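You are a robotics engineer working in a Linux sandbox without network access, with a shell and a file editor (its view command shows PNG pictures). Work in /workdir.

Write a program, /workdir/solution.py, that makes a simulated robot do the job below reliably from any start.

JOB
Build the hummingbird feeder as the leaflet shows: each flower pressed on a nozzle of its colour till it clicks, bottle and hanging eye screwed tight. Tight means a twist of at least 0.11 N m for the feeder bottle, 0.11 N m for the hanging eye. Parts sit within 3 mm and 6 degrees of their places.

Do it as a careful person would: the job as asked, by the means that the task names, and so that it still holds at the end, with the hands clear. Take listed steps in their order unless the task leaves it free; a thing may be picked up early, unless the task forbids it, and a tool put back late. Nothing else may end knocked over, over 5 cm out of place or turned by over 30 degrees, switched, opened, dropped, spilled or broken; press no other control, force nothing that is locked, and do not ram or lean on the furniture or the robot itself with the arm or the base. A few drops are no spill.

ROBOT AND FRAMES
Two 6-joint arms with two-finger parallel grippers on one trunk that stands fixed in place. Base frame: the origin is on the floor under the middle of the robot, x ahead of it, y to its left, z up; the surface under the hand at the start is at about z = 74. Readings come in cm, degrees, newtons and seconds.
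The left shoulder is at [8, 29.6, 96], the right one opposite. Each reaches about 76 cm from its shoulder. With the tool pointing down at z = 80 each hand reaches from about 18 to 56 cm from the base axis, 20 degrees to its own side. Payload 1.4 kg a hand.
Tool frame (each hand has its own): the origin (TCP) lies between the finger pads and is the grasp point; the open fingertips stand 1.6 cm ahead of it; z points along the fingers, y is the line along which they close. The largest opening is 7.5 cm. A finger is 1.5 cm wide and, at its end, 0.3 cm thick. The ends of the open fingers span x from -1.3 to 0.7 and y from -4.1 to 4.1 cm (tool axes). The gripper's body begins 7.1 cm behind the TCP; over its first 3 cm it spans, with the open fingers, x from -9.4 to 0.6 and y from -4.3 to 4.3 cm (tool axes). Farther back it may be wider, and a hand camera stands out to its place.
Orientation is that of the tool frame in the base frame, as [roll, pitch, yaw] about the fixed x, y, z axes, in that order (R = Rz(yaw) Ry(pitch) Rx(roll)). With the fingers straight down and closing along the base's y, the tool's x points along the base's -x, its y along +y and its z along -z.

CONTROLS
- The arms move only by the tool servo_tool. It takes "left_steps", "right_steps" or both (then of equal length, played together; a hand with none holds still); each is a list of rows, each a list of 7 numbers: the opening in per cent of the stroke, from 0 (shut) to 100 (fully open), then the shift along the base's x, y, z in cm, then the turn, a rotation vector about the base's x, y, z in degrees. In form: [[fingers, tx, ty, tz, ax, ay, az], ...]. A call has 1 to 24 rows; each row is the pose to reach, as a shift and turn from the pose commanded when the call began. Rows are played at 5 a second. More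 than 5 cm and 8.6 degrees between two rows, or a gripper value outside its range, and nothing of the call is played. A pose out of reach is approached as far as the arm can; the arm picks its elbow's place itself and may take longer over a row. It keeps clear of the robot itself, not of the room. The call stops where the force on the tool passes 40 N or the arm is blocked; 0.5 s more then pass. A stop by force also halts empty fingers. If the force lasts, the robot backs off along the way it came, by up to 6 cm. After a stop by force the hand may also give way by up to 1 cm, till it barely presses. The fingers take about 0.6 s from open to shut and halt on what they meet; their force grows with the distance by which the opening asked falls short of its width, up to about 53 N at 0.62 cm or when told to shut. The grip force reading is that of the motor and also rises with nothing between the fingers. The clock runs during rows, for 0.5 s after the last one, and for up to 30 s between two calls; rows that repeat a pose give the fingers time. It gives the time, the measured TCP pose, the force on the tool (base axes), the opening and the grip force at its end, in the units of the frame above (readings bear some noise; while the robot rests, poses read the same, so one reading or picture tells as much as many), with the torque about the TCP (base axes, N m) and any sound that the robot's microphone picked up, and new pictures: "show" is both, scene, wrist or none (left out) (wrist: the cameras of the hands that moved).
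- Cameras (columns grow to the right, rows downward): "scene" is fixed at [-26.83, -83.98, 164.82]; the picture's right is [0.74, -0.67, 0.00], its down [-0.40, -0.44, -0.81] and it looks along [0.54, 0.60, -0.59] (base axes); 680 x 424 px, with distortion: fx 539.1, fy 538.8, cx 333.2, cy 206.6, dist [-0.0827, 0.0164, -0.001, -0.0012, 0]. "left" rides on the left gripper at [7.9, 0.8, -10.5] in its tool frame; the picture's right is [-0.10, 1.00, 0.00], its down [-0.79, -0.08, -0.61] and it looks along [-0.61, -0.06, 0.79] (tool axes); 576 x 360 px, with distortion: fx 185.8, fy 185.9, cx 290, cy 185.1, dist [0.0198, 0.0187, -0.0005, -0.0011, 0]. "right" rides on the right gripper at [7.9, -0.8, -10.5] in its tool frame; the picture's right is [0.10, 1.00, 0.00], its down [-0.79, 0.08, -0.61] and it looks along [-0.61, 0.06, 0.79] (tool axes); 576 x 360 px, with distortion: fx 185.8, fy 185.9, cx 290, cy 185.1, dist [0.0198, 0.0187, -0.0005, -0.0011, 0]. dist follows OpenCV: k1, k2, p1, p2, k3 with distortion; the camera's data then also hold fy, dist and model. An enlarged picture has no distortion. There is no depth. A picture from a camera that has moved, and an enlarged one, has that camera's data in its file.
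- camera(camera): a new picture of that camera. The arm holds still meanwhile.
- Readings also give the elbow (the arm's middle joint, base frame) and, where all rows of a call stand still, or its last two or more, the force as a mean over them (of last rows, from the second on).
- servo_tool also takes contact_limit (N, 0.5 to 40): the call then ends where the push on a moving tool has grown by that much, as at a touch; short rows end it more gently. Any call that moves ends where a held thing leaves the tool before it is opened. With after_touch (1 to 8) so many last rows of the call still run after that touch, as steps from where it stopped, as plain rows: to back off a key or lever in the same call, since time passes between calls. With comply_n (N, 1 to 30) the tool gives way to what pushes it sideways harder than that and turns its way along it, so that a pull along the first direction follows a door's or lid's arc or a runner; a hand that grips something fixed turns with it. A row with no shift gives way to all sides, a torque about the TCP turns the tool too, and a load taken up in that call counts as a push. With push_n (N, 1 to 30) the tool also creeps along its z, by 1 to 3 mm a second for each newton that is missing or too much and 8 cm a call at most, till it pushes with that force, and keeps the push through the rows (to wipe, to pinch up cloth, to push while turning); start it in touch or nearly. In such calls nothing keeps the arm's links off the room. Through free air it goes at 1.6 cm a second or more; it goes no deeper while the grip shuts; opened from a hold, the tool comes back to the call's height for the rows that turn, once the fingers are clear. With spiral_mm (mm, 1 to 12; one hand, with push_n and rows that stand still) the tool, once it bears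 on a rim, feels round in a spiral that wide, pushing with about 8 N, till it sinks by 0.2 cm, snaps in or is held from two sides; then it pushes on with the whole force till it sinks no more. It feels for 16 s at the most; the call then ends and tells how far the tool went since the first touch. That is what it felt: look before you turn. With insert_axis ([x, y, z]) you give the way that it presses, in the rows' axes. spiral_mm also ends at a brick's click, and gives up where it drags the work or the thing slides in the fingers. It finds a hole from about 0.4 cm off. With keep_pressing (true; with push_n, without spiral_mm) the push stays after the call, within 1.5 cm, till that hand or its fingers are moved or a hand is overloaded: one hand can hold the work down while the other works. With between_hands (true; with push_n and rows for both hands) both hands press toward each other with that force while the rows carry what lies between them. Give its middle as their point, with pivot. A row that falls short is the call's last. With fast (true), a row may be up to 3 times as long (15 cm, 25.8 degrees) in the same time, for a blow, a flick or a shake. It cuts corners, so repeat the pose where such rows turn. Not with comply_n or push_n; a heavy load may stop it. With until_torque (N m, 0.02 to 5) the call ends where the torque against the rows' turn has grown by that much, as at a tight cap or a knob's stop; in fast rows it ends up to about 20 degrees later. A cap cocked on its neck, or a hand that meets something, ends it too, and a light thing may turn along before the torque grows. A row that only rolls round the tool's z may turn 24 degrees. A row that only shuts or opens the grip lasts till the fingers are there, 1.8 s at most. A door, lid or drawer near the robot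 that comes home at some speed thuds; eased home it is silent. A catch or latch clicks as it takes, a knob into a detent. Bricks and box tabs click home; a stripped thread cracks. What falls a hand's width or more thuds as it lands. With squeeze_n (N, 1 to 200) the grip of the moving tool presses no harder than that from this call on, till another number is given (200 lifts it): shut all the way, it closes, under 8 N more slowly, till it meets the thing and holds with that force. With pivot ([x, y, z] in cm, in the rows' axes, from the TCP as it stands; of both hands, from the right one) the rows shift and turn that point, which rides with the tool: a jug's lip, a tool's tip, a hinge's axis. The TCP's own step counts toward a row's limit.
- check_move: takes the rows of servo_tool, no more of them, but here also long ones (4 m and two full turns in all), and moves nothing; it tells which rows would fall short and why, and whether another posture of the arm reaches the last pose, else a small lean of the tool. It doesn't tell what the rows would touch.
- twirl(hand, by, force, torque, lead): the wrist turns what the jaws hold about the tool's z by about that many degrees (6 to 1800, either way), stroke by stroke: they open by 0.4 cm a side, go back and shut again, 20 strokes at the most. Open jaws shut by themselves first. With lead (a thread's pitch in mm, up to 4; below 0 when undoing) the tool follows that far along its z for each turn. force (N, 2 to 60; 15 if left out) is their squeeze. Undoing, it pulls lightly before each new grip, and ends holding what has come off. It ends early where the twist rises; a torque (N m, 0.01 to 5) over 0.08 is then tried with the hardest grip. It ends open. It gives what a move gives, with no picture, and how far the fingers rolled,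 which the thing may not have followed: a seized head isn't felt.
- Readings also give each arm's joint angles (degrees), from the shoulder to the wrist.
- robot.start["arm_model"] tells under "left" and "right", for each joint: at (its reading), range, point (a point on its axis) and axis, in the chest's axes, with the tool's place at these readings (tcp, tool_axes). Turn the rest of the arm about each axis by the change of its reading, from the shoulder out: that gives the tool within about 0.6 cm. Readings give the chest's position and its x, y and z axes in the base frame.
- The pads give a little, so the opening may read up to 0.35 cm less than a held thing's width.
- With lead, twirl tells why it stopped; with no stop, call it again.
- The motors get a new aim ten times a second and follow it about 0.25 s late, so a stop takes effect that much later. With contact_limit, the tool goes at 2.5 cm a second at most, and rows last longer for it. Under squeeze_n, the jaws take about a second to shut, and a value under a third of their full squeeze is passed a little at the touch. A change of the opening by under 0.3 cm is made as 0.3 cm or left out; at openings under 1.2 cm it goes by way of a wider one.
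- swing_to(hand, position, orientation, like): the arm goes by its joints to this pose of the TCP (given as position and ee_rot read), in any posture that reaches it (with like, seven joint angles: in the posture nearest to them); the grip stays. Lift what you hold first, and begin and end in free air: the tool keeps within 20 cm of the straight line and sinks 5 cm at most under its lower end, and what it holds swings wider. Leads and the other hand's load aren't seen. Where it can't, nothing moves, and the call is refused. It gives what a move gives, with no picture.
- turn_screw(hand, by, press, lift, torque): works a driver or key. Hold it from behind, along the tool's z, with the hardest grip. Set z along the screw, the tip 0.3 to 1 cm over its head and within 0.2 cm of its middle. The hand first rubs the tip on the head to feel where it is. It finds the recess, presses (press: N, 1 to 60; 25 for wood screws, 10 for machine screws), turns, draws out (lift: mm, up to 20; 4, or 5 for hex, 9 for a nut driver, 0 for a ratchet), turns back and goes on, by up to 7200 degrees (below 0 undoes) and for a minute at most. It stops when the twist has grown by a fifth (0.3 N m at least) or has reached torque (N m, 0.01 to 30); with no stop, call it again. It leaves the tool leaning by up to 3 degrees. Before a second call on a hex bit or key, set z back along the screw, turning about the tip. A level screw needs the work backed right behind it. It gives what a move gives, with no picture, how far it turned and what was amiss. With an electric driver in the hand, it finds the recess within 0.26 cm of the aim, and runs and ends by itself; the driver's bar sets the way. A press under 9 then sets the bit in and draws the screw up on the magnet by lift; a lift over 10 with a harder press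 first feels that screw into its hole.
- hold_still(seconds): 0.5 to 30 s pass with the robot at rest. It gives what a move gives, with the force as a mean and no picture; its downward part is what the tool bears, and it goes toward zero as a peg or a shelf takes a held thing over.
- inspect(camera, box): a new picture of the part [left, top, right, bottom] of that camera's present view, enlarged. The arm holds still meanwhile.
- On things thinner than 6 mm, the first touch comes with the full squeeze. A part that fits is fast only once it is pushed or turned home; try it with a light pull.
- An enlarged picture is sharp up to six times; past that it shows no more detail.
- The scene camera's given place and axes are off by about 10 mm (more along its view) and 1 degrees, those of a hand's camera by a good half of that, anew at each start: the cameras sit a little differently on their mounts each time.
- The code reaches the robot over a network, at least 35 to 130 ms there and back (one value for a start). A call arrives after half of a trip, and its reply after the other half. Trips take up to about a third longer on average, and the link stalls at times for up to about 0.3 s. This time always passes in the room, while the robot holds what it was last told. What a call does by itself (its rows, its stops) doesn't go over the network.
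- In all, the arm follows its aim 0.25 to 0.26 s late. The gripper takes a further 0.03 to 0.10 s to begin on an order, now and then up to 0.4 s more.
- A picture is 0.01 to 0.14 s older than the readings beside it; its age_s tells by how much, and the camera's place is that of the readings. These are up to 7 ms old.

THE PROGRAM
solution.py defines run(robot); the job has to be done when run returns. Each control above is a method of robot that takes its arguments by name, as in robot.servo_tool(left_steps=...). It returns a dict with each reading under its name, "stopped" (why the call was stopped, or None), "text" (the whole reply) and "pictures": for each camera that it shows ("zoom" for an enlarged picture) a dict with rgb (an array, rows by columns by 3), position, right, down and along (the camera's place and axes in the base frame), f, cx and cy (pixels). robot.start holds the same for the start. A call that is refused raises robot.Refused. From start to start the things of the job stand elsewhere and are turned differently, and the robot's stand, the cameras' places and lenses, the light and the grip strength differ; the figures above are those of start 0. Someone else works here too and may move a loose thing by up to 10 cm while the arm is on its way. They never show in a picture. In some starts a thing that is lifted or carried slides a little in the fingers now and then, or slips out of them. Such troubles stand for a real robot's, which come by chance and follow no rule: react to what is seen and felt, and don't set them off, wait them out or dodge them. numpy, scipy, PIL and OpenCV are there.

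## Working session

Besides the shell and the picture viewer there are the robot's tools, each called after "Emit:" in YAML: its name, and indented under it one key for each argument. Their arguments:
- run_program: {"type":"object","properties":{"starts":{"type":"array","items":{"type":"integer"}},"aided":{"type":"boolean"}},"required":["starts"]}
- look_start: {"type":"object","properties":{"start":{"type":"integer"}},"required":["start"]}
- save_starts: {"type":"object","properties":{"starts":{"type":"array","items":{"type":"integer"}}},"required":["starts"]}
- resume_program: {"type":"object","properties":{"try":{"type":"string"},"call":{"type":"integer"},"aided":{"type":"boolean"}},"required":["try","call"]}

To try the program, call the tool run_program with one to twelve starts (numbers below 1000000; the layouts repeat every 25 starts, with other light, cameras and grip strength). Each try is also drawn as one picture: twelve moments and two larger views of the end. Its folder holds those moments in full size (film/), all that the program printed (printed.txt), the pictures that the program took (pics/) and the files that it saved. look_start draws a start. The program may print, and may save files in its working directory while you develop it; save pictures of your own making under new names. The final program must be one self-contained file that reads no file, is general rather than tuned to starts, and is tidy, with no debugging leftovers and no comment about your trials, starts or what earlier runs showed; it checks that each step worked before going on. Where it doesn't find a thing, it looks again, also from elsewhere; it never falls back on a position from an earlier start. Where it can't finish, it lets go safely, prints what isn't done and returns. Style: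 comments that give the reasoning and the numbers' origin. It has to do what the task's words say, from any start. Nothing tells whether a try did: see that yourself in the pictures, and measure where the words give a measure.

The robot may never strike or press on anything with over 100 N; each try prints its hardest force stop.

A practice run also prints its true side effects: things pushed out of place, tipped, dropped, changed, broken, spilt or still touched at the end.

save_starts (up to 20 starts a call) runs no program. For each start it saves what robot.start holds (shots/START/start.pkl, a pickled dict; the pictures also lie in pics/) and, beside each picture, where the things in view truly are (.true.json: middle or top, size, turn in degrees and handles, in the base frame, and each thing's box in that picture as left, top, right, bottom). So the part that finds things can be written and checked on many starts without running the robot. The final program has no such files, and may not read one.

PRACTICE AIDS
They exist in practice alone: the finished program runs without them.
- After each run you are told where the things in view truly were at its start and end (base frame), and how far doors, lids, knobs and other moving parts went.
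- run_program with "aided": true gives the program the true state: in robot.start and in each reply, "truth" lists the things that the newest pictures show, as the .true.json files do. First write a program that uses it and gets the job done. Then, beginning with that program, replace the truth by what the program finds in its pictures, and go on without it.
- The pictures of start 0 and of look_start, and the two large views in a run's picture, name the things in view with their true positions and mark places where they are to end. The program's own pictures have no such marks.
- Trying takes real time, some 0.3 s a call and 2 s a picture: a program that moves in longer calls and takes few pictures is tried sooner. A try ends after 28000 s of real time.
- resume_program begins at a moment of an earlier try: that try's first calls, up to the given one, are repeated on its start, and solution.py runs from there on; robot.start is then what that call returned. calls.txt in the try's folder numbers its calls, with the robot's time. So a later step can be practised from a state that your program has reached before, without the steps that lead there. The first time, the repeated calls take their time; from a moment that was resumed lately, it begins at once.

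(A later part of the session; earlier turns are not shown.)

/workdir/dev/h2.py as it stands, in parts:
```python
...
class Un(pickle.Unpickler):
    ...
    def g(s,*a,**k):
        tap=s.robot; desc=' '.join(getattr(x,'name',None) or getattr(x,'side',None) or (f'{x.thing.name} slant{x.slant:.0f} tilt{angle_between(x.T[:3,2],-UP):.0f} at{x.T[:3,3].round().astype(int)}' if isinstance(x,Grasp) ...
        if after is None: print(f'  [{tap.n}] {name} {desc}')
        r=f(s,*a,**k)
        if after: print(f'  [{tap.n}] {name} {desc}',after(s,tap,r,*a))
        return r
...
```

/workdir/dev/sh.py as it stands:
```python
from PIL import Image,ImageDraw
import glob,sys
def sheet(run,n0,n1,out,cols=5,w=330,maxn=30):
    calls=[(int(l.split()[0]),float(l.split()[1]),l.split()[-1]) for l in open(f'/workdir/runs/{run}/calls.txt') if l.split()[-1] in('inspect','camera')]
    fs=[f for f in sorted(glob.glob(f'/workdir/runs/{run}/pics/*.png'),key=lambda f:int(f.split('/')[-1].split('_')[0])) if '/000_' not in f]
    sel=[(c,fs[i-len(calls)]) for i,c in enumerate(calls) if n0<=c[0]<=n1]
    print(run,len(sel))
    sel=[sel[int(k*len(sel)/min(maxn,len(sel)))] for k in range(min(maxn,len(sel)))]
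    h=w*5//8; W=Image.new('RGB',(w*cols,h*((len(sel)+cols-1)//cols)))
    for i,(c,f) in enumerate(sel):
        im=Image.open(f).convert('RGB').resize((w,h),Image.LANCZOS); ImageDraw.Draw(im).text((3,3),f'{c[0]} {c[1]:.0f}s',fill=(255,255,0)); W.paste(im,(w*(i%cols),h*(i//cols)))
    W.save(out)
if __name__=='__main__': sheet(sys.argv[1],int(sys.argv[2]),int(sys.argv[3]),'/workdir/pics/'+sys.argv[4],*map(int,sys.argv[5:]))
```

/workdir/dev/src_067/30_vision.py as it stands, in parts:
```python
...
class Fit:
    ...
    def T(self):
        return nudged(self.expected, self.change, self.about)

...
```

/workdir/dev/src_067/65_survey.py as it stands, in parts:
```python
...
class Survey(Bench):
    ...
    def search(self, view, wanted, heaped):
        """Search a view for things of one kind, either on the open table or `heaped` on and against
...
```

Emit:
run_program:
  starts: [703,707,709,712,716,719,720,723,611,550,539,705]
  aided: true

```text
start 703: the program ran to its end; ended at 983 s after 617 calls; force stops 0; side effects: none; picture: runs/075_start703/film.png
truly, at the start (base frame, cm): feeder basin middle [61.8, -6.8, 76.7], turned 103.0 degrees; feeder cover middle [25.2, 13.7, 74.9], turned 97.0 degrees; rain hood middle [58.2, -29.1, 75.7], turned 145.0 degrees; ant cup middle [45.5, -15.5, 75.0], turned -95.0 degrees; yellow feeder flower middle [55.3, 17.5, 75.0], turned 125.0 degrees; white feeder flower middle [49.1, 18.7, 75.0], turned 147.0 degrees; yellow feeder flower middle [35.0, 26.9, 75.0], turned 122.0 degrees; white feeder flower middle [48.7, 29.5, 75.0], turned 0.0 degrees; yellow feeder flower middle [62.1, 24.2, 75.0], turned -54.0 degrees; white feeder flower middle [63.5, 31.5, 75.0], turned -48.0 degrees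; feeder bottle middle [39.1, 1.2, 76.8], turned 7.0 degrees; hanging eye middle [43.4, -23.2, 74.9], turned 13.0 degrees
truly, at the end (base frame, cm): feeder basin middle [29.9, -8.3, 76.7], turned 61.0 degrees; feeder cover middle [29.8, -8.3, 77.5], turned 27.0 degrees; rain hood middle [30.0, -8.3, 90.5], turned -79.0 degrees; ant cup middle [30.0, -8.3, 93.2], turned -76.0 degrees; yellow feeder flower middle [29.6, -13.2, 78.0], turned 27.0 degrees; white feeder flower middle [33.9, -11.0, 78.0], turned 146.0 degrees; yellow feeder flower middle [34.2, -6.1, 78.0], turned 16.0 degrees; white feeder flower middle [30.1, -3.4, 78.0], turned -115.0 degrees; yellow feeder flower middle [25.7, -5.7, 78.0], turned 162.0 degrees; white feeder flower middle [25.5, -10.5, 78.0], turned -157.0 degrees; feeder bottle middle [29.9, -8.3, 86.7], turned -105.0 degrees; hanging eye middle [29.9, -8.3, 96.2], turned 106.0 degrees
END left: [] calls 617 clock 982.5
stat {'route': [60.0, 10.0], 'servo_tool': [407.0, 1982.0], 'inspect': [133.0, 127.0], 'fit': [933.0, 54.0], 'camera': [77.0, 82.0]} real 2293

start 707: the program ran to its end; ended at 1067 s after 679 calls; force stops 0; side effects: none; picture: runs/075_start707/film.png
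truly, at the start (base frame, cm): feeder basin middle [46.3, -11.7, 76.7], turned 175.0 degrees; feeder cover middle [39.0, 10.6, 74.9], turned -145.0 degrees; rain hood middle [68.1, -31.3, 75.7], turned 6.0 degrees; ant cup middle [52.1, -49.5, 75.0], turned 6.0 degrees; yellow feeder flower middle [58.2, 17.6, 75.0], turned 16.0 degrees; white feeder flower middle [53.0, 4.3, 75.0], turned -59.0 degrees; yellow feeder flower middle [66.0, -3.7, 75.0], turned 115.0 degrees; white feeder flower middle [50.4, 25.5, 75.0], turned 174.0 degrees; yellow feeder flower middle [71.7, 1.5, 75.0], turned 171.0 degrees; white feeder flower middle [49.1, 33.1, 75.0], turned -163.0 degrees; feeder bottle middle [45.6, -37.8, 76.8], turned -160.0 degrees; hanging eye middle [65.6, -20.0, 74.9], turned -110.0 degrees
truly, at the end (base frame, cm): feeder basin middle [30.4, -8.5, 76.7], turned 152.0 degrees; feeder cover middle [30.5, -8.5, 77.5], turned 116.0 degrees; rain hood middle [30.5, -8.5, 90.5], turned 24.0 degrees; ant cup middle [30.4, -8.4, 93.2], turned 44.0 degrees; yellow feeder flower middle [28.4, -4.1, 78.0], turned 73.0 degrees; white feeder flower middle [32.6, -12.9, 78.0], turned -140.0 degrees; yellow feeder flower middle [35.4, -8.9, 78.0], turned 135.0 degrees; white feeder flower middle [25.6, -8.1, 78.0], turned 38.0 degrees; yellow feeder flower middle [27.7, -12.5, 78.0], turned 78.0 degrees; white feeder flower middle [33.3, -4.5, 78.0], turned 77.0 degrees; feeder bottle middle [30.4, -8.5, 86.7], turned 105.0 degrees; hanging eye middle [30.4, -8.5, 96.2], turned 170.0 degrees
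END left: [] calls 679 clock 1066.6
stat {'route': [64.0, 5.0], 'servo_tool': [451.0, 2000.0], 'inspect': [146.0, 133.0], 'fit': [940.0, 61.0], 'camera': [82.0, 82.0]} real 2320

start 709: the program ran to its end; ended at 1015 s after 649 calls; force stops 0; side effects: none; picture: runs/075_start709/film.png
truly, at the start (base frame, cm): feeder basin middle [47.9, -17.1, 76.7], turned -90.0 degrees; feeder cover middle [37.9, 2.7, 74.9], turned -100.0 degrees; rain hood middle [61.1, -41.6, 75.7], turned -99.0 degrees; ant cup middle [32.1, -23.2, 75.0], turned -47.0 degrees; yellow feeder flower middle [43.5, 21.8, 75.0], turned -154.0 degrees; white feeder flower middle [41.2, 32.2, 75.0], turned -60.0 degrees; yellow feeder flower middle [53.3, 7.1, 75.0], turned -143.0 degrees; white feeder flower middle [65.8, 10.7, 75.0], turned -33.0 degrees; yellow feeder flower middle [64.2, -6.6, 75.0], turned 110.0 degrees; white feeder flower middle [59.7, 24.6, 75.0], turned 33.0 degrees; feeder bottle middle [44.2, -30.4, 76.8], turned 50.0 degrees; hanging eye middle [35.2, -45.2, 74.9], turned -10.0 degrees; table football ball middle [44.5, -46.5, 76.3], turned 80.0 degrees; small wooden dish middle [44.8, -46.9, 75.4], turned -89.0 degrees; folded yellow t-shirt middle [42.5, 77.5, 77.1], turned -89.0 degrees; folded yellow t-shirt middle [43.5, 77.9, 75.0], turned -91.0 degrees
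truly, at the end (base frame, cm): feeder basin middle [30.6, -7.7, 76.7], turned -76.0 degrees; feeder cover middle [30.6, -7.7, 77.5], turned -159.0 degrees; rain hood middle [30.6, -7.6, 90.5], turned -50.0 degrees; ant cup middle [30.6, -7.6, 93.2], turned -28.0 degrees; yellow feeder flower middle [31.4, -2.8, 78.0], turned 144.0 degrees; white feeder flower middle [26.8, -4.6, 78.0], turned -135.0 degrees; yellow feeder flower middle [26.0, -9.4, 78.0], turned 5.0 degrees; white feeder flower middle [35.2, -5.9, 78.0], turned -25.0 degrees; yellow feeder flower middle [34.4, -10.7, 78.0], turned 81.0 degrees; white feeder flower middle [29.8, -12.5, 78.0], turned -22.0 degrees; feeder bottle middle [30.6, -7.7, 86.7], turned 112.0 degrees; hanging eye middle [30.6, -7.7, 96.2], turned 107.0 degrees
END left: [] calls 649 clock 1014.8
stat {'route': [66.0, 8.0], 'servo_tool': [430.0, 1913.0], 'inspect': [138.0, 125.0], 'fit': [965.0, 57.0], 'camera': [81.0, 79.0]} real 2222

start 712: the program ran to its end; ended at 1093 s after 682 calls; force stops 1, the hardest at 40 N; side effects: none; picture: runs/075_start712/film.png
truly, at the start (base frame, cm): feeder basin middle [57.8, -4.5, 76.7], turned 115.0 degrees; feeder cover middle [40.5, 23.5, 74.9], turned 76.0 degrees; rain hood middle [60.6, -26.9, 75.7], turned 105.0 degrees; ant cup middle [44.6, -20.5, 75.0], turned 18.0 degrees; yellow feeder flower middle [41.2, 37.7, 75.0], turned -88.0 degrees; white feeder flower middle [56.9, 14.0, 75.0], turned -174.0 degrees; yellow feeder flower middle [41.1, -2.9, 75.0], turned 178.0 degrees; white feeder flower middle [66.5, 22.4, 75.0], turned 130.0 degrees; yellow feeder flower middle [65.5, 42.7, 75.0], turned 81.0 degrees; white feeder flower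 middle [52.9, 33.5, 75.0], turned 5.0 degrees; feeder bottle middle [43.5, -49.7, 76.8], turned 135.0 degrees; hanging eye middle [45.9, -31.2, 74.9], turned 42.0 degrees
truly, at the end (base frame, cm): feeder basin middle [31.0, -8.5, 76.7], turned 73.0 degrees; feeder cover middle [31.0, -8.4, 77.5], turned -42.0 degrees; rain hood middle [31.0, -8.5, 90.5], turned 93.0 degrees; ant cup middle [31.0, -8.4, 93.2], turned 25.0 degrees; yellow feeder flower middle [32.0, -3.7, 78.0], turned 134.0 degrees; white feeder flower middle [30.0, -13.2, 78.0], turned 71.0 degrees; yellow feeder flower middle [34.6, -11.7, 78.0], turned 131.0 degrees; white feeder flower middle [27.4, -5.2, 78.0], turned 18.0 degrees; yellow feeder flower middle [26.3, -10.0, 78.0], turned -53.0 degrees; white feeder flower middle [35.7, -6.9, 78.0], turned -175.0 degrees; feeder bottle middle [31.0, -8.5, 86.7], turned 109.0 degrees; hanging eye middle [31.0, -8.5, 96.2], turned 137.0 degrees
END left: [] calls 682 clock 1092.3
stat {'route': [66.0, 6.0], 'servo_tool': [452.0, 2030.0], 'inspect': [147.0, 137.0], 'fit': [1007.0, 64.0], 'camera': [83.0, 85.0]} real 2363

start 716: the program ran to its end; ended at 1075 s after 652 calls; force stops 0; side effects: none; picture: runs/075_start716/film.png
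truly, at the start (base frame, cm): feeder basin middle [50.5, -11.0, 76.7], turned -90.0 degrees; feeder cover middle [53.1, 9.4, 74.9], turned 5.0 degrees; rain hood middle [63.1, -37.2, 75.7], turned 92.0 degrees; ant cup middle [29.8, -18.7, 75.0], turned -81.0 degrees; yellow feeder flower middle [67.5, 7.4, 75.0], turned -166.0 degrees; white feeder flower middle [64.1, -7.8, 75.0], turned 123.0 degrees; yellow feeder flower middle [41.9, 6.5, 75.0], turned -75.0 degrees; white feeder flower middle [55.3, 33.2, 75.0], turned 92.0 degrees; yellow feeder flower middle [70.5, 15.4, 75.0], turned -106.0 degrees; white feeder flower middle [44.6, 21.0, 75.0], turned 84.0 degrees; feeder bottle middle [51.3, -26.2, 76.8], turned -38.0 degrees; hanging eye middle [39.2, -26.3, 74.9], turned -104.0 degrees
truly, at the end (base frame, cm): feeder basin middle [30.1, -6.1, 76.7], turned 176.0 degrees; feeder cover middle [30.0, -6.1, 77.5], turned 47.0 degrees; rain hood middle [30.1, -6.1, 90.5], turned 136.0 degrees; ant cup middle [30.1, -6.1, 93.2], turned 42.0 degrees; yellow feeder flower middle [31.4, -10.8, 78.0], turned 129.0 degrees; white feeder flower middle [34.8, -7.3, 78.0], turned 126.0 degrees; yellow feeder flower middle [33.4, -2.6, 78.0], turned -150.0 degrees; white feeder flower middle [26.7, -9.7, 78.0], turned -22.0 degrees; yellow feeder flower middle [25.2, -5.0, 78.0], turned 151.0 degrees; white feeder flower middle [28.6, -1.4, 78.0], turned 14.0 degrees; feeder bottle middle [30.1, -6.1, 86.7], turned -115.0 degrees; hanging eye middle [30.1, -6.1, 96.2], turned 33.0 degrees
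END left: [] calls 652 clock 1074.5
stat {'route': [67.0, 7.0], 'servo_tool': [435.0, 2034.0], 'inspect': [139.0, 134.0], 'fit': [978.0, 56.0], 'camera': [78.0, 84.0]} real 2355

start 719: the program ran to its end; ended at 1117 s after 695 calls; force stops 0; side effects: none; picture: runs/075_start719/film.png
truly, at the start (base frame, cm): feeder basin middle [49.6, -15.1, 76.7], turned -92.0 degrees; feeder cover middle [34.0, 3.6, 74.9], turned -15.0 degrees; rain hood middle [59.3, -43.6, 75.7], turned 167.0 degrees; ant cup middle [37.6, -42.0, 75.0], turned -153.0 degrees; yellow feeder flower middle [59.5, 19.5, 75.0], turned 15.0 degrees; white feeder flower middle [64.7, -4.0, 75.0], turned -13.0 degrees; yellow feeder flower middle [53.6, 26.2, 75.0], turned -38.0 degrees; white feeder flower middle [44.7, 22.5, 75.0], turned -64.0 degrees; yellow feeder flower middle [33.7, 20.4, 75.0], turned -93.0 degrees; white feeder flower middle [70.8, -6.1, 75.0], turned 131.0 degrees; feeder bottle middle [67.4, -23.7, 76.8], turned -132.0 degrees; hanging eye middle [37.1, -21.2, 74.9], turned -169.0 degrees; table football ball middle [47.5, -57.9, 76.3], turned 75.0 degrees; small wooden dish middle [47.7, -58.3, 75.4], turned -94.0 degrees
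truly, at the end (base frame, cm): feeder basin middle [31.3, -7.5, 76.7], turned -122.0 degrees; feeder cover middle [31.2, -7.5, 77.5], turned -61.0 degrees; rain hood middle [31.2, -7.5, 90.5], turned -150.0 degrees; ant cup middle [31.2, -7.5, 93.2], turned -48.0 degrees; yellow feeder flower middle [26.3, -7.4, 78.0], turned 137.0 degrees; white feeder flower middle [28.9, -3.2, 78.0], turned -55.0 degrees; yellow feeder flower middle [33.6, -11.8, 78.0], turned -125.0 degrees; white feeder flower middle [36.1, -7.6, 78.0], turned -78.0 degrees; yellow feeder flower middle [33.8, -3.3, 78.0], turned -168.0 degrees; white feeder flower middle [28.7, -11.7, 78.0], turned 89.0 degrees; feeder bottle middle [31.3, -7.5, 86.7], turned 119.0 degrees; hanging eye middle [31.3, -7.5, 96.2], turned -178.0 degrees
END left: [] calls 695 clock 1116.4
stat {'route': [72.0, 6.0], 'servo_tool': [470.0, 2058.0], 'inspect': [142.0, 132.0], 'fit': [1030.0, 60.0], 'camera': [83.0, 87.0]} real 2381

start 720: the program ran to its end; ended at 1063 s after 679 calls; force stops 0; side effects: none; picture: runs/075_start720/film.png
truly, at the start (base frame, cm): feeder basin middle [34.1, 4.5, 76.7], turned -11.0 degrees; feeder cover middle [60.5, 3.6, 74.9], turned 152.0 degrees; rain hood middle [63.9, -15.9, 75.7], turned 3.0 degrees; ant cup middle [38.4, -31.7, 75.0], turned 163.0 degrees; yellow feeder flower middle [38.3, 43.9, 75.0], turned -5.0 degrees; white feeder flower middle [49.1, 24.7, 75.0], turned -131.0 degrees; yellow feeder flower middle [55.5, 21.9, 75.0], turned -17.0 degrees; white feeder flower middle [67.7, 26.7, 75.0], turned -148.0 degrees; yellow feeder flower middle [42.9, 27.4, 75.0], turned -65.0 degrees; white feeder flower middle [66.1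, 19.4, 75.0], turned -60.0 degrees; feeder bottle middle [49.3, -29.0, 76.8], turned 70.0 degrees; hanging eye middle [50.1, -10.1, 74.9], turned 83.0 degrees; table football ball middle [56.7, -36.6, 76.3], turned 79.0 degrees; small wooden dish middle [57.0, -37.0, 75.4], turned -90.0 degrees
truly, at the end (base frame, cm): feeder basin middle [29.9, -9.1, 76.7], turned -101.0 degrees; feeder cover middle [29.9, -9.2, 77.5], turned 80.0 degrees; rain hood middle [29.9, -9.1, 90.5], turned -3.0 degrees; ant cup middle [29.9, -9.1, 93.2], turned -180.0 degrees; yellow feeder flower middle [30.8, -4.3, 78.0], turned -136.0 degrees; white feeder flower middle [34.5, -7.5, 78.0], turned -130.0 degrees; yellow feeder flower middle [33.7, -12.3, 78.0], turned 88.0 degrees; white feeder flower middle [26.2, -6.0, 78.0], turned 93.0 degrees; yellow feeder flower middle [25.3, -10.9, 78.0], turned -176.0 degrees; white feeder flower middle [29.1, -14.0, 78.0], turned -105.0 degrees; feeder bottle middle [29.9, -9.1, 86.7], turned -113.0 degrees; hanging eye middle [29.9, -9.1, 96.2], turned 100.0 degrees
END left: [] calls 679 clock 1062.4
stat {'route': [68.0, 7.0], 'servo_tool': [444.0, 2017.0], 'inspect': [148.0, 149.0], 'fit': [1165.0, 75.0], 'camera': [87.0, 87.0]} real 2373

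start 723: the program ran to its end; ended at 1087 s after 651 calls; force stops 0; side effects: none; picture: runs/075_start723/film.png
truly, at the start (base frame, cm): feeder basin middle [40.7, -9.9, 76.7], turned -8.0 degrees; feeder cover middle [38.2, 24.1, 74.9], turned 159.0 degrees; rain hood middle [61.9, 0.2, 75.7], turned -106.0 degrees; ant cup middle [51.0, -27.7, 75.0], turned -90.0 degrees; yellow feeder flower middle [65.4, 14.8, 75.0], turned 159.0 degrees; white feeder flower middle [58.4, 39.5, 75.0], turned 127.0 degrees; yellow feeder flower middle [56.7, 18.6, 75.0], turned -97.0 degrees; white feeder flower middle [46.7, 3.6, 75.0], turned -103.0 degrees; yellow feeder flower middle [71.0, 12.3, 75.0], turned 97.0 degrees; white feeder flower middle [62.5, 22.2, 75.0], turned -84.0 degrees; feeder bottle middle [63.7, -29.1, 76.8], turned 46.0 degrees; hanging eye middle [29.1, -33.0, 74.9], turned 46.0 degrees; table football ball middle [49.8, -48.5, 76.3], turned 50.0 degrees
truly, at the end (base frame, cm): feeder basin middle [30.5, -8.6, 76.7], turned -38.0 degrees; feeder cover middle [30.5, -8.6, 77.5], turned 36.0 degrees; rain hood middle [30.5, -8.6, 90.5], turned -156.0 degrees; ant cup middle [30.5, -8.6, 93.2], turned -121.0 degrees; yellow feeder flower middle [26.0, -6.6, 78.0], turned 80.0 degrees; white feeder flower middle [35.0, -10.5, 78.0], turned -24.0 degrees; yellow feeder flower middle [34.4, -5.7, 78.0], turned 49.0 degrees; white feeder flower middle [26.5, -11.5, 78.0], turned 178.0 degrees; yellow feeder flower middle [31.0, -13.4, 78.0], turned 16.0 degrees; white feeder flower middle [29.9, -3.7, 78.0], turned -179.0 degrees; feeder bottle middle [30.5, -8.6, 86.7], turned 169.0 degrees; hanging eye middle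 [30.5, -8.6, 96.2], turned 97.0 degrees
END left: [] calls 651 clock 1086.7
stat {'route': [67.0, 6.0], 'servo_tool': [440.0, 1978.0], 'inspect': [135.0, 129.0], 'fit': [949.0, 57.0], 'camera': [76.0, 79.0]} real 2286

start 611: the program ran to its end; ended at 1058 s after 666 calls; force stops 0; side effects: none; picture: runs/075_start611/film.png
truly, at the start (base frame, cm): feeder basin middle [38.1, -2.0, 76.7], turned 98.0 degrees; feeder cover middle [59.1, -5.6, 74.9], turned -139.0 degrees; rain hood middle [69.1, -41.7, 75.7], turned 175.0 degrees; ant cup middle [51.8, -40.9, 75.0], turned -108.0 degrees; yellow feeder flower middle [48.9, 29.3, 75.0], turned 145.0 degrees; white feeder flower middle [37.8, 34.1, 75.0], turned -48.0 degrees; yellow feeder flower middle [61.3, 18.7, 75.0], turned 61.0 degrees; white feeder flower middle [58.1, 25.1, 75.0], turned -35.0 degrees; yellow feeder flower middle [41.6, 18.7, 75.0], turned -102.0 degrees; white feeder flower middle [60.3, 9.6, 75.0], turned 97.0 degrees; feeder bottle middle [48.7, -25.6, 76.8], turned 10.0 degrees; hanging eye middle [42.7, -16.6, 74.9], turned -151.0 degrees; table football ball middle [55.3, -53.2, 76.3], turned 115.0 degrees; small wooden dish middle [55.8, -53.3, 75.4], turned -54.0 degrees
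truly, at the end (base frame, cm): feeder basin middle [31.0, -8.4, 76.7], turned 43.0 degrees; feeder cover middle [30.9, -8.4, 77.5], turned -56.0 degrees; rain hood middle [31.0, -8.4, 90.5], turned -145.0 degrees; ant cup middle [31.0, -8.4, 93.2], turned -37.0 degrees; yellow feeder flower middle [33.7, -12.4, 78.0], turned 115.0 degrees; white feeder flower middle [35.8, -8.0, 78.0], turned 140.0 degrees; yellow feeder flower middle [26.1, -8.8, 78.0], turned -56.0 degrees; white feeder flower middle [28.2, -4.4, 78.0], turned 80.0 degrees; yellow feeder flower middle [33.1, -4.0, 78.0], turned 179.0 degrees; white feeder flower middle [28.8, -12.8, 78.0], turned -36.0 degrees; feeder bottle middle [31.0, -8.4, 86.7], turned 34.0 degrees; hanging eye middle [31.0, -8.4, 96.2], turned 180.0 degrees
END left: [] calls 666 clock 1057.4
stat {'route': [62.0, 6.0], 'servo_tool': [447.0, 1981.0], 'inspect': [139.0, 135.0], 'fit': [942.0, 60.0], 'camera': [80.0, 81.0]} real 2301

start 550: the program ran to its end; ended at 1036 s after 668 calls; force stops 0; side effects: none; picture: runs/075_start550/film.png
truly, at the start (base frame, cm): feeder basin middle [38.7, 4.9, 76.7], turned 156.0 degrees; feeder cover middle [63.3, 15.6, 74.9], turned -13.0 degrees; rain hood middle [45.3, -20.0, 75.7], turned -130.0 degrees; ant cup middle [36.1, -39.9, 75.0], turned -93.0 degrees; yellow feeder flower middle [45.0, 56.8, 75.0], turned -57.0 degrees; white feeder flower middle [45.2, 45.6, 75.0], turned -168.0 degrees; yellow feeder flower middle [38.6, 47.5, 75.0], turned 39.0 degrees; white feeder flower middle [44.3, 38.8, 75.0], turned -29.0 degrees; yellow feeder flower middle [58.6, 44.0, 75.0], turned 159.0 degrees; white feeder flower middle [76.9, 33.6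, 75.0], turned -88.0 degrees; feeder bottle middle [64.3, -22.4, 76.8], turned 136.0 degrees; hanging eye middle [59.1, -10.8, 74.9], turned -77.0 degrees
truly, at the end (base frame, cm): feeder basin middle [30.6, -8.3, 76.7], turned 91.0 degrees; feeder cover middle [30.6, -8.2, 77.5], turned -97.0 degrees; rain hood middle [30.6, -8.3, 90.5], turned -166.0 degrees; yellow feeder flower middle [30.0, -13.1, 78.0], turned 159.0 degrees; white feeder flower middle [31.2, -3.4, 78.0], turned 54.0 degrees; yellow feeder flower middle [35.1, -6.3, 78.0], turned -130.0 degrees; white feeder flower middle [34.5, -11.2, 78.0], turned -111.0 degrees; yellow feeder flower middle [26.7, -5.3, 78.0], turned -35.0 degrees; white feeder flower middle [26.1, -10.2, 78.0], turned 127.0 degrees; feeder bottle middle [30.6, -8.3, 86.7], turned -81.0 degrees; hanging eye middle [30.6, -8.3, 96.2], turned 8.0 degrees
END left: [] calls 668 clock 1035.3
stat {'route': [62.0, 7.0], 'servo_tool': [440.0, 1960.0], 'inspect': [145.0, 143.0], 'fit': [1157.0, 70.0], 'camera': [83.0, 87.0]} real 2303

start 539: the program ran to its end; ended at 975 s after 636 calls; force stops 0; side effects: none; picture: runs/075_start539/film.png
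truly, at the start (base frame, cm): feeder basin middle [43.4, -3.4, 76.7], turned 84.0 degrees; feeder cover middle [45.1, 38.5, 74.9], turned 167.0 degrees; rain hood middle [63.7, -19.4, 75.7], turned 8.0 degrees; ant cup middle [42.5, -34.5, 75.0], turned -129.0 degrees; yellow feeder flower middle [27.1, 15.2, 75.0], turned -46.0 degrees; white feeder flower middle [73.0, 18.5, 75.0], turned -28.0 degrees; yellow feeder flower middle [53.3, 11.3, 75.0], turned -115.0 degrees; white feeder flower middle [61.2, 39.6, 75.0], turned 158.0 degrees; yellow feeder flower middle [45.4, 23.7, 75.0], turned -167.0 degrees; white feeder flower middle [58.0, 3.0, 75.0], turned -150.0 degrees; feeder bottle middle [44.6, -19.5, 76.8], turned -171.0 degrees; hanging eye middle [35.9, -51.2, 74.9], turned 137.0 degrees
truly, at the end (base frame, cm): feeder basin middle [30.3, -8.0, 76.7], turned 102.0 degrees; feeder cover middle [30.4, -7.9, 77.5], turned 76.0 degrees; rain hood middle [30.4, -8.0, 90.5], turned 22.0 degrees; ant cup middle [30.3, -8.0, 93.2], turned -94.0 degrees; yellow feeder flower middle [31.6, -3.2, 78.0], turned -69.0 degrees; white feeder flower middle [26.9, -4.5, 78.0], turned -138.0 degrees; yellow feeder flower middle [25.7, -9.3, 78.0], turned 131.0 degrees; white feeder flower middle [29.2, -12.7, 78.0], turned 78.0 degrees; yellow feeder flower middle [33.9, -11.4, 78.0], turned -162.0 degrees; white feeder flower middle [35.1, -6.6, 78.0], turned -143.0 degrees; feeder bottle middle [30.3, -8.0, 86.7], turned -95.0 degrees; hanging eye middle [30.3, -8.0, 96.2], turned 112.0 degrees
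END left: [] calls 636 clock 974.1
stat {'route': [60.0, 5.0], 'servo_tool': [418.0, 1901.0], 'inspect': [139.0, 129.0], 'fit': [913.0, 56.0], 'camera': [79.0, 80.0]} real 2208

start 705: the program ran to its end; ended at 1050 s after 678 calls; force stops 0; side effects: none; picture: runs/075_start705/film.png
truly, at the start (base frame, cm): feeder basin middle [61.2, -4.2, 76.7], turned 86.0 degrees; feeder cover middle [53.9, 34.1, 74.9], turned 80.0 degrees; rain hood middle [59.6, -23.8, 75.7], turned -88.0 degrees; ant cup middle [30.5, -40.2, 75.0], turned -118.0 degrees; yellow feeder flower middle [35.4, 11.4, 75.0], turned -21.0 degrees; white feeder flower middle [29.3, 40.2, 75.0], turned -134.0 degrees; yellow feeder flower middle [37.5, 34.5, 75.0], turned 133.0 degrees; white feeder flower middle [49.5, 52.0, 75.0], turned -120.0 degrees; yellow feeder flower middle [48.8, 21.1, 75.0], turned -90.0 degrees; white feeder flower middle [64.2, 17.9, 75.0], turned -41.0 degrees; feeder bottle middle [43.0, 7.3, 76.8], turned 145.0 degrees; hanging eye middle [45.3, -11.4, 74.9], turned 129.0 degrees; table football ball middle [54.6, -37.1, 76.3], turned 80.0 degrees; small wooden dish middle [54.9, -37.5, 75.4], turned -88.0 degrees
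truly, at the end (base frame, cm): feeder basin middle [30.2, -8.3, 76.7], turned 44.0 degrees; feeder cover middle [30.2, -8.2, 77.5], turned 68.0 degrees; rain hood middle [30.2, -8.3, 90.5], turned -33.0 degrees; ant cup middle [30.2, -8.2, 93.2], turned -112.0 degrees; yellow feeder flower middle [33.2, -12.1, 78.0], turned -36.0 degrees; white feeder flower middle [35.1, -7.6, 78.0], turned 30.0 degrees; yellow feeder flower middle [32.1, -3.7, 78.0], turned -11.0 degrees; white feeder flower middle [28.3, -12.8, 78.0], turned 142.0 degrees; yellow feeder flower middle [25.3, -8.9, 78.0], turned -87.0 degrees; white feeder flower middle [27.2, -4.4, 78.0], turned -167.0 degrees; feeder bottle middle [30.2, -8.3, 86.7], turned -49.0 degrees; hanging eye middle [30.2, -8.3, 96.2], turned 115.0 degrees
END left: [] calls 678 clock 1049.8
stat {'route': [61.0, 6.0], 'servo_tool': [444.0, 1953.0], 'inspect': [149.0, 148.0], 'fit': [1132.0, 71.0], 'camera': [85.0, 89.0]} real 2305
```

```bash
cd /workdir; cat > dev/j2.py <<'EOF'
import re,sys,glob,numpy as np
for d in sorted(glob.glob(f'runs/{sys.argv[1]}_*')):
    part=None; data={}
    for l in open(d+'/log.txt'):
        m=re.search(r'close_on right (bottle|hanging eye)',l)
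        if m: part=m.group(1); continue
        if 'close_on' in l: part=None
        m=re.search(r'\] r n(\d+) .*F\[(.*?)\] T\[(.*?)\] g([\d.]+)(.*)',l)
        if m and part:
            F=np.array(eval(m.group(2))); T=np.array(eval(m.group(3))); n=int(m.group(1)); fast='fast' in m.group(5)
            if F[2]>4.5 and fast: data.setdefault(part,[[],[],[]])[0].append(T[2]); data[part][2].append([np.hypot(*F[:2]),np.hypot(*T[:2])])
            elif F[2]>14: data.setdefault(part,[[],[],[]])[1].append(T[2])
    out=d[-3:]
    for p,(e,h,s) in data.items(): out+=f' | {p[:3]} easy n{len(e)} {np.median(e):.2f}±{np.std(e):.2f} side {np.mean(s,0).round(2)} hard {[int(100*x) for x in h]}'
    print(out)
EOF
python3 dev/j2.py 075; grep -h -E "^(basin|cover|yellow|white|bottle|hood|ant|hanging|finding|The |risen)" runs/075_*/log.txt | grep -v tight | sed -E 's/[0-9.]+//g' | cut -c1-90 | sort | uniq -c | sort -rn | head -20; grep -h tight runs/075_*/log.txt | grep -o "0\.[0-9]*" | tr '\n' ' '
```

```text
539 | bot easy n9 0.08±0.02 side [3.86 0.24] hard [7, 6, 0, 6, 15, 21, 26, 41] | han easy n11 0.06±0.02 side [3.74 0.25] hard [4, 1, 3, 2, 25, 0, 34]
550 | bot easy n8 0.08±0.02 side [3.04 0.21] hard [10, -3, 6, 8, 18, 23, 26] | han easy n12 0.08±0.02 side [3.8  0.16] hard [4, 6, 2, 5, 13, 27, 31]
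611 | bot easy n8 0.08±0.02 side [3.4  0.24] hard [10, -7, 2, 2, 6, 16, 22, 28, 31] | han easy n12 0.07±0.02 side [3.11 0.22] hard [6, 3, 7, 8, 30, 31]
703 | bot easy n9 0.07±0.02 side [3.25 0.25] hard [10, 13, -5, 2, 5, 14, 19, 28, 32] | han easy n11 0.07±0.03 side [3.58 0.2 ] hard [11, 13, 11, 9, 26, 9, 23]
705 | bot easy n8 0.07±0.02 side [4.13 0.26] hard [5, -5, 3, 1, 9, 12, 21, 33, 31] | han easy n11 0.04±0.01 side [3.41 0.22] hard [7, 11, 8, 9, 26, 26]
707 | bot easy n9 0.08±0.02 side [4.39 0.3 ] hard [10, 8, 3, 12, 17, 30, 36] | han easy n12 0.06±0.03 side [3.95 0.25] hard [10, 8, 7, 17, 37, 30]
709 | bot easy n8 0.06±0.03 side [3.6  0.24] hard [2, 10, 12, 11, 22, 35] | han easy n11 0.04±0.02 side [3.61 0.18] hard [3, -1, 2, 6, 23, 9, 34]
712 | bot easy n8 0.08±0.03 side [3.51 0.22] hard [9, 8, -11, 1, 1, 4, 8, 13, 19, 30, 32] | han easy n12 0.07±0.02 side [3.19 0.27] hard [7, 9, 11, 14, 34, 43]
716 | bot easy n9 0.07±0.02 side [4.14 0.23] hard [6, 9, 3, 10, 16, 22, 30] | han easy n12 0.07±0.02 side [4.14 0.23] hard [3, 8, 4, 13, 35, 30]
719 | bot easy n8 0.07±0.03 side [3.01 0.28] hard [6, 8, 4, 5, 13, 22, 32] | han easy n12 0.06±0.02 side [3.68 0.2 ] hard [4, 6, 8, 10, 26, 28]
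720 | bot easy n9 0.07±0.02 side [3.88 0.27] hard [2, 4, 4, 15, 16, 27, 30] | han easy n11 0.04±0.03 side [3.5  0.17] hard [8, 6, 5, 3, 18, 24, -1, 39]
723 | bot easy n8 0.07±0.03 side [3.61 0.26] hard [5, 2, -2, 7, 10, 22, 26] | han easy n11 0.05±0.01 side [4.27 0.19] hard [8, 4, 4, 17, 1, 28, 33]
      2 yellow flower : the yellow flower is not where it was
      2 cover: the cover has left the left hand
      2 bottle: the bottle is not where it was
      1 white flower : the fingers closed to  cm on the white flower
      1 hood: the right hand was stopped: stopped in row  (right hand): the force on the tool pass
      1 hood: the right hand was held back by  cm
      1 hanging eye: the hanging eye is not where it was
      1 hanging eye: the hanging eye cannot be brought to its place as it is held
0.180 0.18 0.190 0.19 0.150 0.15 0.190 0.19 0.195 0.20 0.230 0.23 0.210 0.21 0.155 0.15 0.240 0.24 0.220 0.22 0.220 0.22 0.245 0.24 0.160 0.16 0.190 0.19 0.225 0.22 0.275 0.28 0.150 0.15 0.230 0.23 0.150 0.15 0.200 0.20 0.200 0.20 0.200 0.20 0.150 0.15 0.230 0.23 
```

```bash
cd /workdir; grep -v "fit\[" runs/075_start712/log.txt | grep -B10 -A6 -m1 "passed its limit" | cut -c1-160; grep -E "ant cup true" runs/075_start550/log.txt | tail -2; ls runs/075_start550/ov | tail -1
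```

```text
DONE bottle call 476
STEP hood call 476 clock 760.4
  [476] pick right hood slant0 tilt0 at[ 58 -28  78] 
   route [4.5 2.  2.  0. ] 0.1 (21, [[32, -6, 93], [39, -7, 92], [47, -11, 91], [54, -18, 89], [60, -26, 86]])
   [479] r n52 at[ 61.65 -27.29  86.29] off[3.22 0.54 1.24] F[-4.4, 1.8, -1.5] T[-0.04, -0.85, 0.05] g4.16  
   [481] r n47 at[30.49 -8.32 92.19] off[ 0.25 -0.13 -0.13] F[6.1, 5.6, 1.8] T[-0.07, 0.01, -0.07] g4.16  
hood: the right hand was held back by 3.2 cm
  [481] recover 
  [482] pick right hood slant-0 tilt0 at[ 58 -28  78] 
   route [4.5 2.  2.  0. ] 0.1 (21, [[32, -6, 93], [39, -7, 92], [47, -11, 91], [54, -17, 89], [60, -26, 86]])
   [485] servo_tool stopped in row 2 (right hand): the force on the tool passed its limit at 40 N (the readings are from after the stop); the commanded pose is 
hood: the right hand was stopped: stopped in row 2 (right hand): the force on the tool passed its limit at 40 N (the readings are from after the stop); the comm
  [485] recover 
  [486] pick right hood slant-10 tilt10 at[ 58 -28  78] 
   [488] r n37 at[ 59.4  -27.53  81.35] off[-0.6  -0.67  0.12] F[-2.5, -1.3, -1.5] T[0.03, -0.04, -0.02] g4.16  
   [490] r n14 at[ 58.87 -27.06  81.15] off[0.39 0.56 1.21] F[-2.9, 0.1, 0.5] T[-0.01, 0.01, -0.06] g4.16  
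   [491] r n9 at[ 58.47 -27.37  80.9 ] off[0.3  0.34 1.03] F[1.3, 1.1, 1.4] T[-0.06, 0.05, -0.02] g4.16  
    ant cup true [36.1, -39.9, 75.0] -93.0 0 err [-1.67  0.37  0.01] axis 0.0
0664.jpg
```

```bash
cd /workdir; sed -n 1,300p src/70_handling.py
```

```text
# ------------------------------------------------------ picking and placing

# The middle of the pads' tips in the tool frame.
PAD_TIP = np.array([-0.15, 0, 1.52])
# Beyond these tilts the palm (negative) or the camera (positive) meets the table.
TILTS = (0, 10, -10, 20, -20, 30, -30, 38, -38, 44, 48, 52)
# Where a part is taken when it stands, lies or is upside down: height on its axis, width there,
# how far the tips go past that point, and how far above it the hand waits and looks.
FLOWER_GRIPS = [(1.78, 3.11, .8, 3.2), (1.78, 3.11, .8, 3.6), (.4, 1.8, .8, 3.2)]
GRIPS = {BASIN: [(4.4, 3.18, 1.3, 3.8)], COVER: [(1.3, 4.5, .65, 3.2)], HOOD: [(2.85, 2.7, .65, 3.2)],
         CUP: [(1.3, 4.4, .8, 3.2), (.95, 4.4, .9, 4.2), (.6, 4.4, .8, 3.2)],
         YELLOW_FLOWER: FLOWER_GRIPS, WHITE_FLOWER: FLOWER_GRIPS,
         BOTTLE: [(9.9, 5.6, 1.2, 3.6), (8.5, 5.6, .9, 4.9)], EYE: [(2.66, .82, .9, 2.8), (.55, 2.45, .6, 3.2)]}
# With the cover on, only the end of the basin's post stands free.
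POST_END = (5.1, 3.18, .45, 3.2)
# Squeeze in N: firm, as the parts are rigid and are pressed or twisted in the same grip.
SQUEEZE = 40
# How high the gripped place stands above the table on a part that lies.
LYING_TOPS = {BOTTLE: 5.62, CUP: 4.46, YELLOW_FLOWER: 3.0, WHITE_FLOWER: 3.0}
# How far a held thing may shift and turn in the fingers on one way.
SLIDE = np.array([.15, .05, .15, 1.5, 2.5, 1.5])
# Tilts and rolls for a thing that is too far off for a grasp. The arm reaches furthest with the hand
# almost level, and then the hand has to lie on its side to keep the camera off the table.
LEVEL_HAND, STEEP_HAND = ((67, 64, 60), (90, -90)), ((20, 30, 40, 50), (0, 90, -90))
# A petal is pinched with the tips this far from the flower's axis and this high over its foot: the lower
# finger just meets the tube, and comes up under the petal before the upper one can push it off.
PETAL_PINCH, PETAL_HEIGHT = 0.3, 1.5
# The first opening keeps that finger off the table. Small steps and a soft squeeze do not flick the flower away.
PETAL_OPENINGS, PETAL_SQUEEZE = (1.9, 1.55, 1.2, .87, .54), 7
# A push in N that is sure to keep a touch, in spite of the joints' friction.
LIGHT_PUSH = 2.5
# The feeder is built where the right hand can still turn the eye on its top, and both hands
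# reach its nozzles. The basin's perch and a finger's room make the radius that is kept clear.
SITE_RADIUS = 11.5


class Grasp:
    """The fingers closing along `across` on a thing, tilted about that line from pointing `down`."""

    def __init__(self, thing, grip, down, across, tilt):
        height, self.width, depth, self.rise = grip
        point, down = apply(thing.pose(), height * UP), unit(down - across * (across @ down))
        R = rot(-tilt * across) @ np.c_[np.cross(across, down), across, down]
        self.thing, self.point, self.opening = thing, height * UP, min(FULL_GAP, self.width + 1.5)
        self.held = inverse(pose(point - R @ (PAD_TIP - depth * UP), R)) @ thing.pose()
        # The tilt that the tool has when it holds the thing upright.
        self.slant = np.degrees(np.arctan2(-self.held[0, 2], -self.held[2, 2]))

    @property
    def T(self):
        return self.thing.pose() @ inverse(self.held)


def grasps(thing, tilts=TILTS, covered=False):
    """The ways to take a thing as it stands or lies."""
    T, part = thing.pose(), thing.part
    axis = T[:3, 2]
    if abs(axis[2]) > 0.8:
        # A flower sits firmly with one petal on one pad and two on the other; the eye by its flats.
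        step = {72: 36, 180: 180}.get(part.period, 15)
        grip, down = POST_END if covered else GRIPS[part][0 if axis[2] > 0 else -1], -axis * np.sign(axis[2])
        lines = [T[:3, :3] @ rz(turn)[:, 0] for turn in range(0, 360, step)]
    else:
        leans = range(-30, 31, 10) if part is BOTTLE else [0]
        grip, down = GRIPS[part][:2][-1], -UP
        lines = [sign * rot(axis * lean) @ unit(np.cross(UP, axis)) for lean in leans for sign in (1, -1)]
    return [Grasp(thing, grip, down, across, tilt) for across in lines for tilt in tilts]


def end_grasps(thing):
    """The ways to take the lying eye by its two ends: the only far-reaching ones if it lies across the arm."""
    axis = thing.pose()[:3, 2]
    if thing.part is not EYE or abs(axis[2]) > 0.8:
        return []
    # The ring's end may be down on the table, so the tips go as low as they can.
    grip = (1.95, 4.15, thing.middle[2] - TABLE_Z - 0.55, 3.2)
    return [Grasp(thing, grip, -UP, sign * unit(axis * [1, 1, 0]), tilt) for sign in (1, -1) for tilt in TILTS]


def backed_off(T, rise):
    """The tool drawn back, half along its fingers and half upwards, by about `rise` in height."""
    way = UP - T[:3, 2]
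    return shifted(T, way * rise / max(way[2], 1.5))


def lowest_tip(R):
    """The way from the TCP to the lowest edge of the shut fingertips, for the tool axes R."""
    corners = finger_points(0)
    corners = corners[corners[:, 2] > 1.5] @ R.T
    return corners[corners[:, 2] < corners[:, 2].min() + 0.1].mean(0)


def stretched_hands(bearing, tilts, rolls):
    return [hand_axes(bearing + swing, tilt) @ rz(roll)
            for swing in range(-24, 25, 8) for tilt in tilts for roll in rolls]


def steady_rests(part):
    """The ways in which a part is set down, the best first; the eye is too shaky on its foot."""
    return RESTS[part][:0:-1] if part is EYE else RESTS[part]


def crest(thing):
    """The place on a thing on which the fingertips bear to draw it."""
    part, T = thing.part, thing.pose()
    if abs(T[2, 2]) > 0.8:
        return np.r_[thing.middle[:2], apply(T, part.skin)[:, 2].max()]
    if part is EYE:
        # Its round foot would roll out from under them, so they bear on its ring, which lies flat or on its edge.
        return apply(T, GRIPS[EYE][0][0] * UP) + (0.3 if abs(T[2, 0]) > 0.7 else 1.4) * UP
    return np.r_[apply(T, GRIPS[part][1][0] * UP)[:2], TABLE_Z + LYING_TOPS[part]]


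def spun(T, step=15):
    return [T @ pose(R=rz(spin)) for spin in range(0, 360, step)]


class Goal:
    """Where a thing shall go: any of some `seats` in the frame of its host (None for the table).

    It is clear of the host at `clear` above its seat. `slants` is the range of Grasp.slant that will do.
    """

    def __init__(self, host, seats, clear=0.5, slants=(-180, 180)):
        self.host, self.seats, self.clear, self.slants = host, seats, clear, slants

    def pose(self, seat, height=0.0):
        raised = shifted(seat, height * UP)
        return raised if self.host is None else self.host.pose() @ raised


class Handling(Survey):

    def __init__(self, robot):
        super().__init__(robot)
        self.site = None
        # After a failure, chance enters the choices, so that the same thing is not tried again.
        self.whim = 0.0

    def choose(self, arm, options, gaps, most=np.inf):
        """The best (cost, anything) of (tool poses, anything) options, or None.

        The arm must reach all poses of an option with room round hand and forearm. `gaps` lists
        (points of the tool frame, obstacles) that may come closer than that in the first pose.
        """
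        rough = []
        for poses, extra in options:
            q = joints_for(arm.side, poses[0])
            if leeway(q) > -6:
                tilt = angle_between(poses[0][:3, 2], -UP)
                # A stretched arm sags, and answers poorly to small steps.
                cost = tilt ** 2 / 60 + 0.04 * abs(q[5]) + 0.05 * abs(q[4]) + 0.5 * max(0, 60 - q[2])
                rough.append((cost + self.whim * self.random.random(), poses, extra))
        best, obstacles = None, self.obstacles(arm)
        for cost, poses, extra in sorted(rough, key=lambda option: option[0]):
            if cost >= most:
                break
            joints = np.array([arm.joints(T, 1, 0) for T in poses])
            spare = min(map(leeway, joints))
            # With the elbow almost straight, its friction alone can read as a force that stops the arm.
            cost += 1.5 * max(0, 8 - spare) + max(0, 45 - joints[:, 2].min()) ** 2 / 6
            if spare < 2 or cost >= most:
                continue
            body = min(self.room(arm, T, obstacles).min() for T in poses)
            tips = min(distance_to(near, apply(poses[0], points)) for points, near in gaps)
            cost += 15 * max(0, 1.2 - body) + 15 * max(0, 0.8 - tips)
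            if body > 0.35 and tips > 0.15 and apply(poses[0], gaps[0][0])[:, 2].min() > TABLE_Z + 0.2 and cost < most:
                best, most = (cost, extra), cost
        return best

    def choose_grasp(self, arm, options, most=np.inf):
        gaps = [(finger_points(options[0].opening), self.obstacles(arm, [options[0].thing]))]
        return self.choose(arm, [([g.T, backed_off(g.T, g.rise)], g) for g in options], gaps, most)

    def choose_seat(self, arm, thing, held, width, goal, most=np.inf):
        """The best (cost, seat) for a thing that has the pose `held` in the tool frame."""
        hosts = self.family(goal.host) if goal.host else []
        gaps = [(finger_points(width + 1.2), self.obstacles(arm, self.family(thing))),
                (apply(held, thing.part.skin), self.obstacles(arm, self.family(thing) + hosts))]
        options = [([goal.pose(seat, h) @ inverse(held) for h in (0, goal.clear + 1.5)], seat) for seat in goal.seats]
        return self.choose(arm, options, gaps, most)

    def plan(self, thing, goal, options):
        """The best (arm, grasp, its cost) with which a thing can be both taken and brought to a goal, or None."""
        groups = {}
        for grasp in options:
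            if goal.slants[0] <= grasp.slant <= goal.slants[1]:
                groups.setdefault(round(grasp.slant / 4), []).append(grasp)
        best, most = None, np.inf
        for key in sorted(groups, key=abs):
            for arm in self.arms:
                taking = self.choose_grasp(arm, groups[key], most)
                if taking:
                    cost, grasp = taking
                    placing = self.choose_seat(arm, thing, grasp.held, grasp.width, goal, most - cost)
                    if placing:
                        best, most = (arm, grasp, cost), cost + placing[0]
        return best

    def see(self, arm, thing):
        """Measure a thing on the table, or the feeder, from the hand that is over it."""
        if self.look(arm.camera, thing):
            return
        arm.grip(arm.opening)  # in case the arm still swings
        view, family = self.picture(arm.camera), self.family(thing)
        others_seen = self.measure_all(view, [t for t in family if t is not thing])
        if not self.measure(view, thing):
            (thing if others_seen else family[0]).lose()
            raise Trouble(f'the {thing.name} is not where it was')

    def approach(self, arm, thing, T, rise):
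        """Look at a thing from `rise` above the tool pose T, where the hand harms nothing if it has been moved."""
        above = backed_off(T, rise)
        if length(arm.place - above[:3, 3]) > 3 and leeway(arm.joints(above)) > 0:
            self.travel(arm, above)
            if thing not in self.measure_all(self.picture(arm.camera), self.things):
                self.see(arm, thing)

    def see_held(self, arm, share=1.0):
        """Measure how the thing sits in the fingers, allowing for more and more of a slide."""
        thing = arm.held
        for share in (share, 2.5, 5):
            thing.unsettle(SLIDE * share)
            view = self.close_up(arm.camera, thing)
            # A poor fit may have taken a tilt for a shift, so it stands only if a wider search does no better.
            quality, narrow = self.match(view, thing)[1].quality, self.beliefs.P.copy()
            if quality < CLEAR:
                thing.unsettle(2 * SLIDE)
                if self.match(view, thing)[1].quality < quality + 0.12:
                    self.beliefs.P = narrow
            if self.measure(view, thing):
                return
        raise Trouble(f'the {thing.name} does not sit in the {arm.side} hand as it did')

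    def close_on(self, arm, grasp):
        """Bring the open fingers round a thing from just above it, and shut them."""
        thing = grasp.thing
        arm.descend(grasp.T)
        if length(arm.place - grasp.T[:3, 3]) > 0.6:
            raise Trouble(f'the fingers met something beside the {thing.name}')
        arm.grip(0, squeeze_n=SQUEEZE)
        if arm.gap < EMPTY_GAP:
            thing.lose()
        if abs(arm.gap - grasp.width + 0.1) > 0.45:
            raise Trouble(f'the fingers closed to {arm.gap} cm on the {thing.name}')
        # Closing centres the thing between the pads, and may rock one that lies.
        held, upright = inverse(arm.pose()) @ thing.pose(), abs(thing.pose()[2, 2]) > 0.8
        held[1, 3] -= apply(held, grasp.point)[1]
        thing.put(arm, held, [.05, .06, .05, .5, .5, 3] if upright else [.1, .06, .1, 4, 2, 4])
        arm.held, arm.width = thing, grasp.width

    def hover(self, arm, grasp):
        """Wait with open fingers just above a grasp, and correct it by what the hand's camera shows."""
        self.travel(arm, backed_off(grasp.T, grasp.rise))
        for _ in range(3):
            self.see(arm, grasp.thing)
            hover = backed_off(grasp.T, grasp.rise)
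            miss = length(arm.place - hover[:3, 3])
            if miss > 2.5 or min(leeway(arm.joints(T)) for T in (grasp.T, hover)) < -1:
                raise Trouble(f'the {grasp.thing.name} is not where its grasp was planned')
            arm.settle(hover, grasp.T[:3, 3] - hover[:3, 3])
            if miss < 0.5:
                break
        arm.refuge = hover[:3, 3]

    def pick(self, arm, grasp, cost):
        """Take a thing from the table; false if a closer look shows that this grasp costs much more than planned."""
        self.take_turn(arm)
        arm.opening = grasp.opening
        self.approach(arm, grasp.thing, grasp.T, grasp.rise + 5)
        if not self.choose_grasp(arm, [grasp], cost + self.whim + 12):
            return False
        self.hover(arm, grasp)
        self.close_on(arm, grasp)
        arm.withdraw()
        self.see_held(arm)
        return True

    def take(self, thing, goal):
        """Get a thing into a hand so that it can be brought to a goal; returns that arm.

        If no grasp suits both ends, the thing is first put down in a better place or position.
        """
        for _ in range(8):
            plan = self.plan(thing, goal, grasps(thing, covered=self.cover.parent is thing))
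            if plan is None:
                self.fetch(thing)
            elif self.pick(*plan):
                return plan[0]
        raise Trouble(f'no way is found to take the {thing.name}')

    def holding(self, arm, goal, seat, height):
        """The tool pose that holds the thing `height` above a seat."""
        return goal.pose(seat, height) @ inverse(arm.held.local())

    def carry(self, arm, goal):
        """Carry the held thing to above one of the goal's seats; returns that seat."""
        thing = arm.held
```

```bash
cd /workdir; grep -n -B2 -A14 "def leeway\|def highest\|^JOINT_LOW" src/10_geometry.py | cut -c1-150 | head -70; python3 dev/sh.py 075_start550 655 668 a.png 3 500 6 2>&1 | tail -1; ls runs/075_start550/pics | tail -4
```

```text
121-STRAIGHT_ELBOW = np.degrees(np.arctan2(FOREARM[2], FOREARM[0]))
122-# Near straight, the elbow gains almost no reach and has to move far for every millimetre.
123:JOINT_LOW = np.array([-110, -88, STRAIGHT_ELBOW + 14, -88, -88, -118])
124-JOINT_HIGH = np.array([110, 118, 175, 88, 88, 118])
125-DOWN = np.diag([-1.0, 1.0, -1.0])
126-
127-
128-def arm_foot(side):
129-    """The point of the arm's yaw axis at the shoulder's height."""
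130-    return np.array([6.0, 30.0 * SIDE[side], 96.0])
131-
132-
133-def skeleton(side, q):
134-    """The places of shoulder, elbow and both wrist joints, and the tool's pose."""
135-    R = rz(q[0])
136-    shoulder = arm_foot(side) + 2 * R[:, 0]
137-    elbow = shoulder + R @ ry(q[1]) @ UP * UPPER_ARM
--
163-
164-
165:def highest(q):
166-    """The joints' upper ends; towards full stretch, the wrist's pitch comes to its end at a lower reading."""
167-    return JOINT_HIGH - [0, 0, 0, 0.25 * max(0, 70 - q[2]), 0, 0]
168-
169-
170:def leeway(q):
171-    """How far the joint nearest to an end of its range is from that end; the elbow counts half."""
172-    return (np.minimum(q - JOINT_LOW, highest(q) - q) * [1, 1, 0.5, 1, 1, 1]).min()
173-
174-
175-def hand_axes(azimuth, tilt=0):
176-    """Tool axes with the fingers closing level, tilted from straight down towards `azimuth`.
177-
178-    The hand's camera is on the side opposite to `azimuth`, so a positive tilt lowers it.
179-    """
180-    return rz(azimuth) @ ry(-tilt) @ DOWN
075_start550 6
721_zoom.json
721_zoom.png
722_zoom.json
722_zoom.png
```

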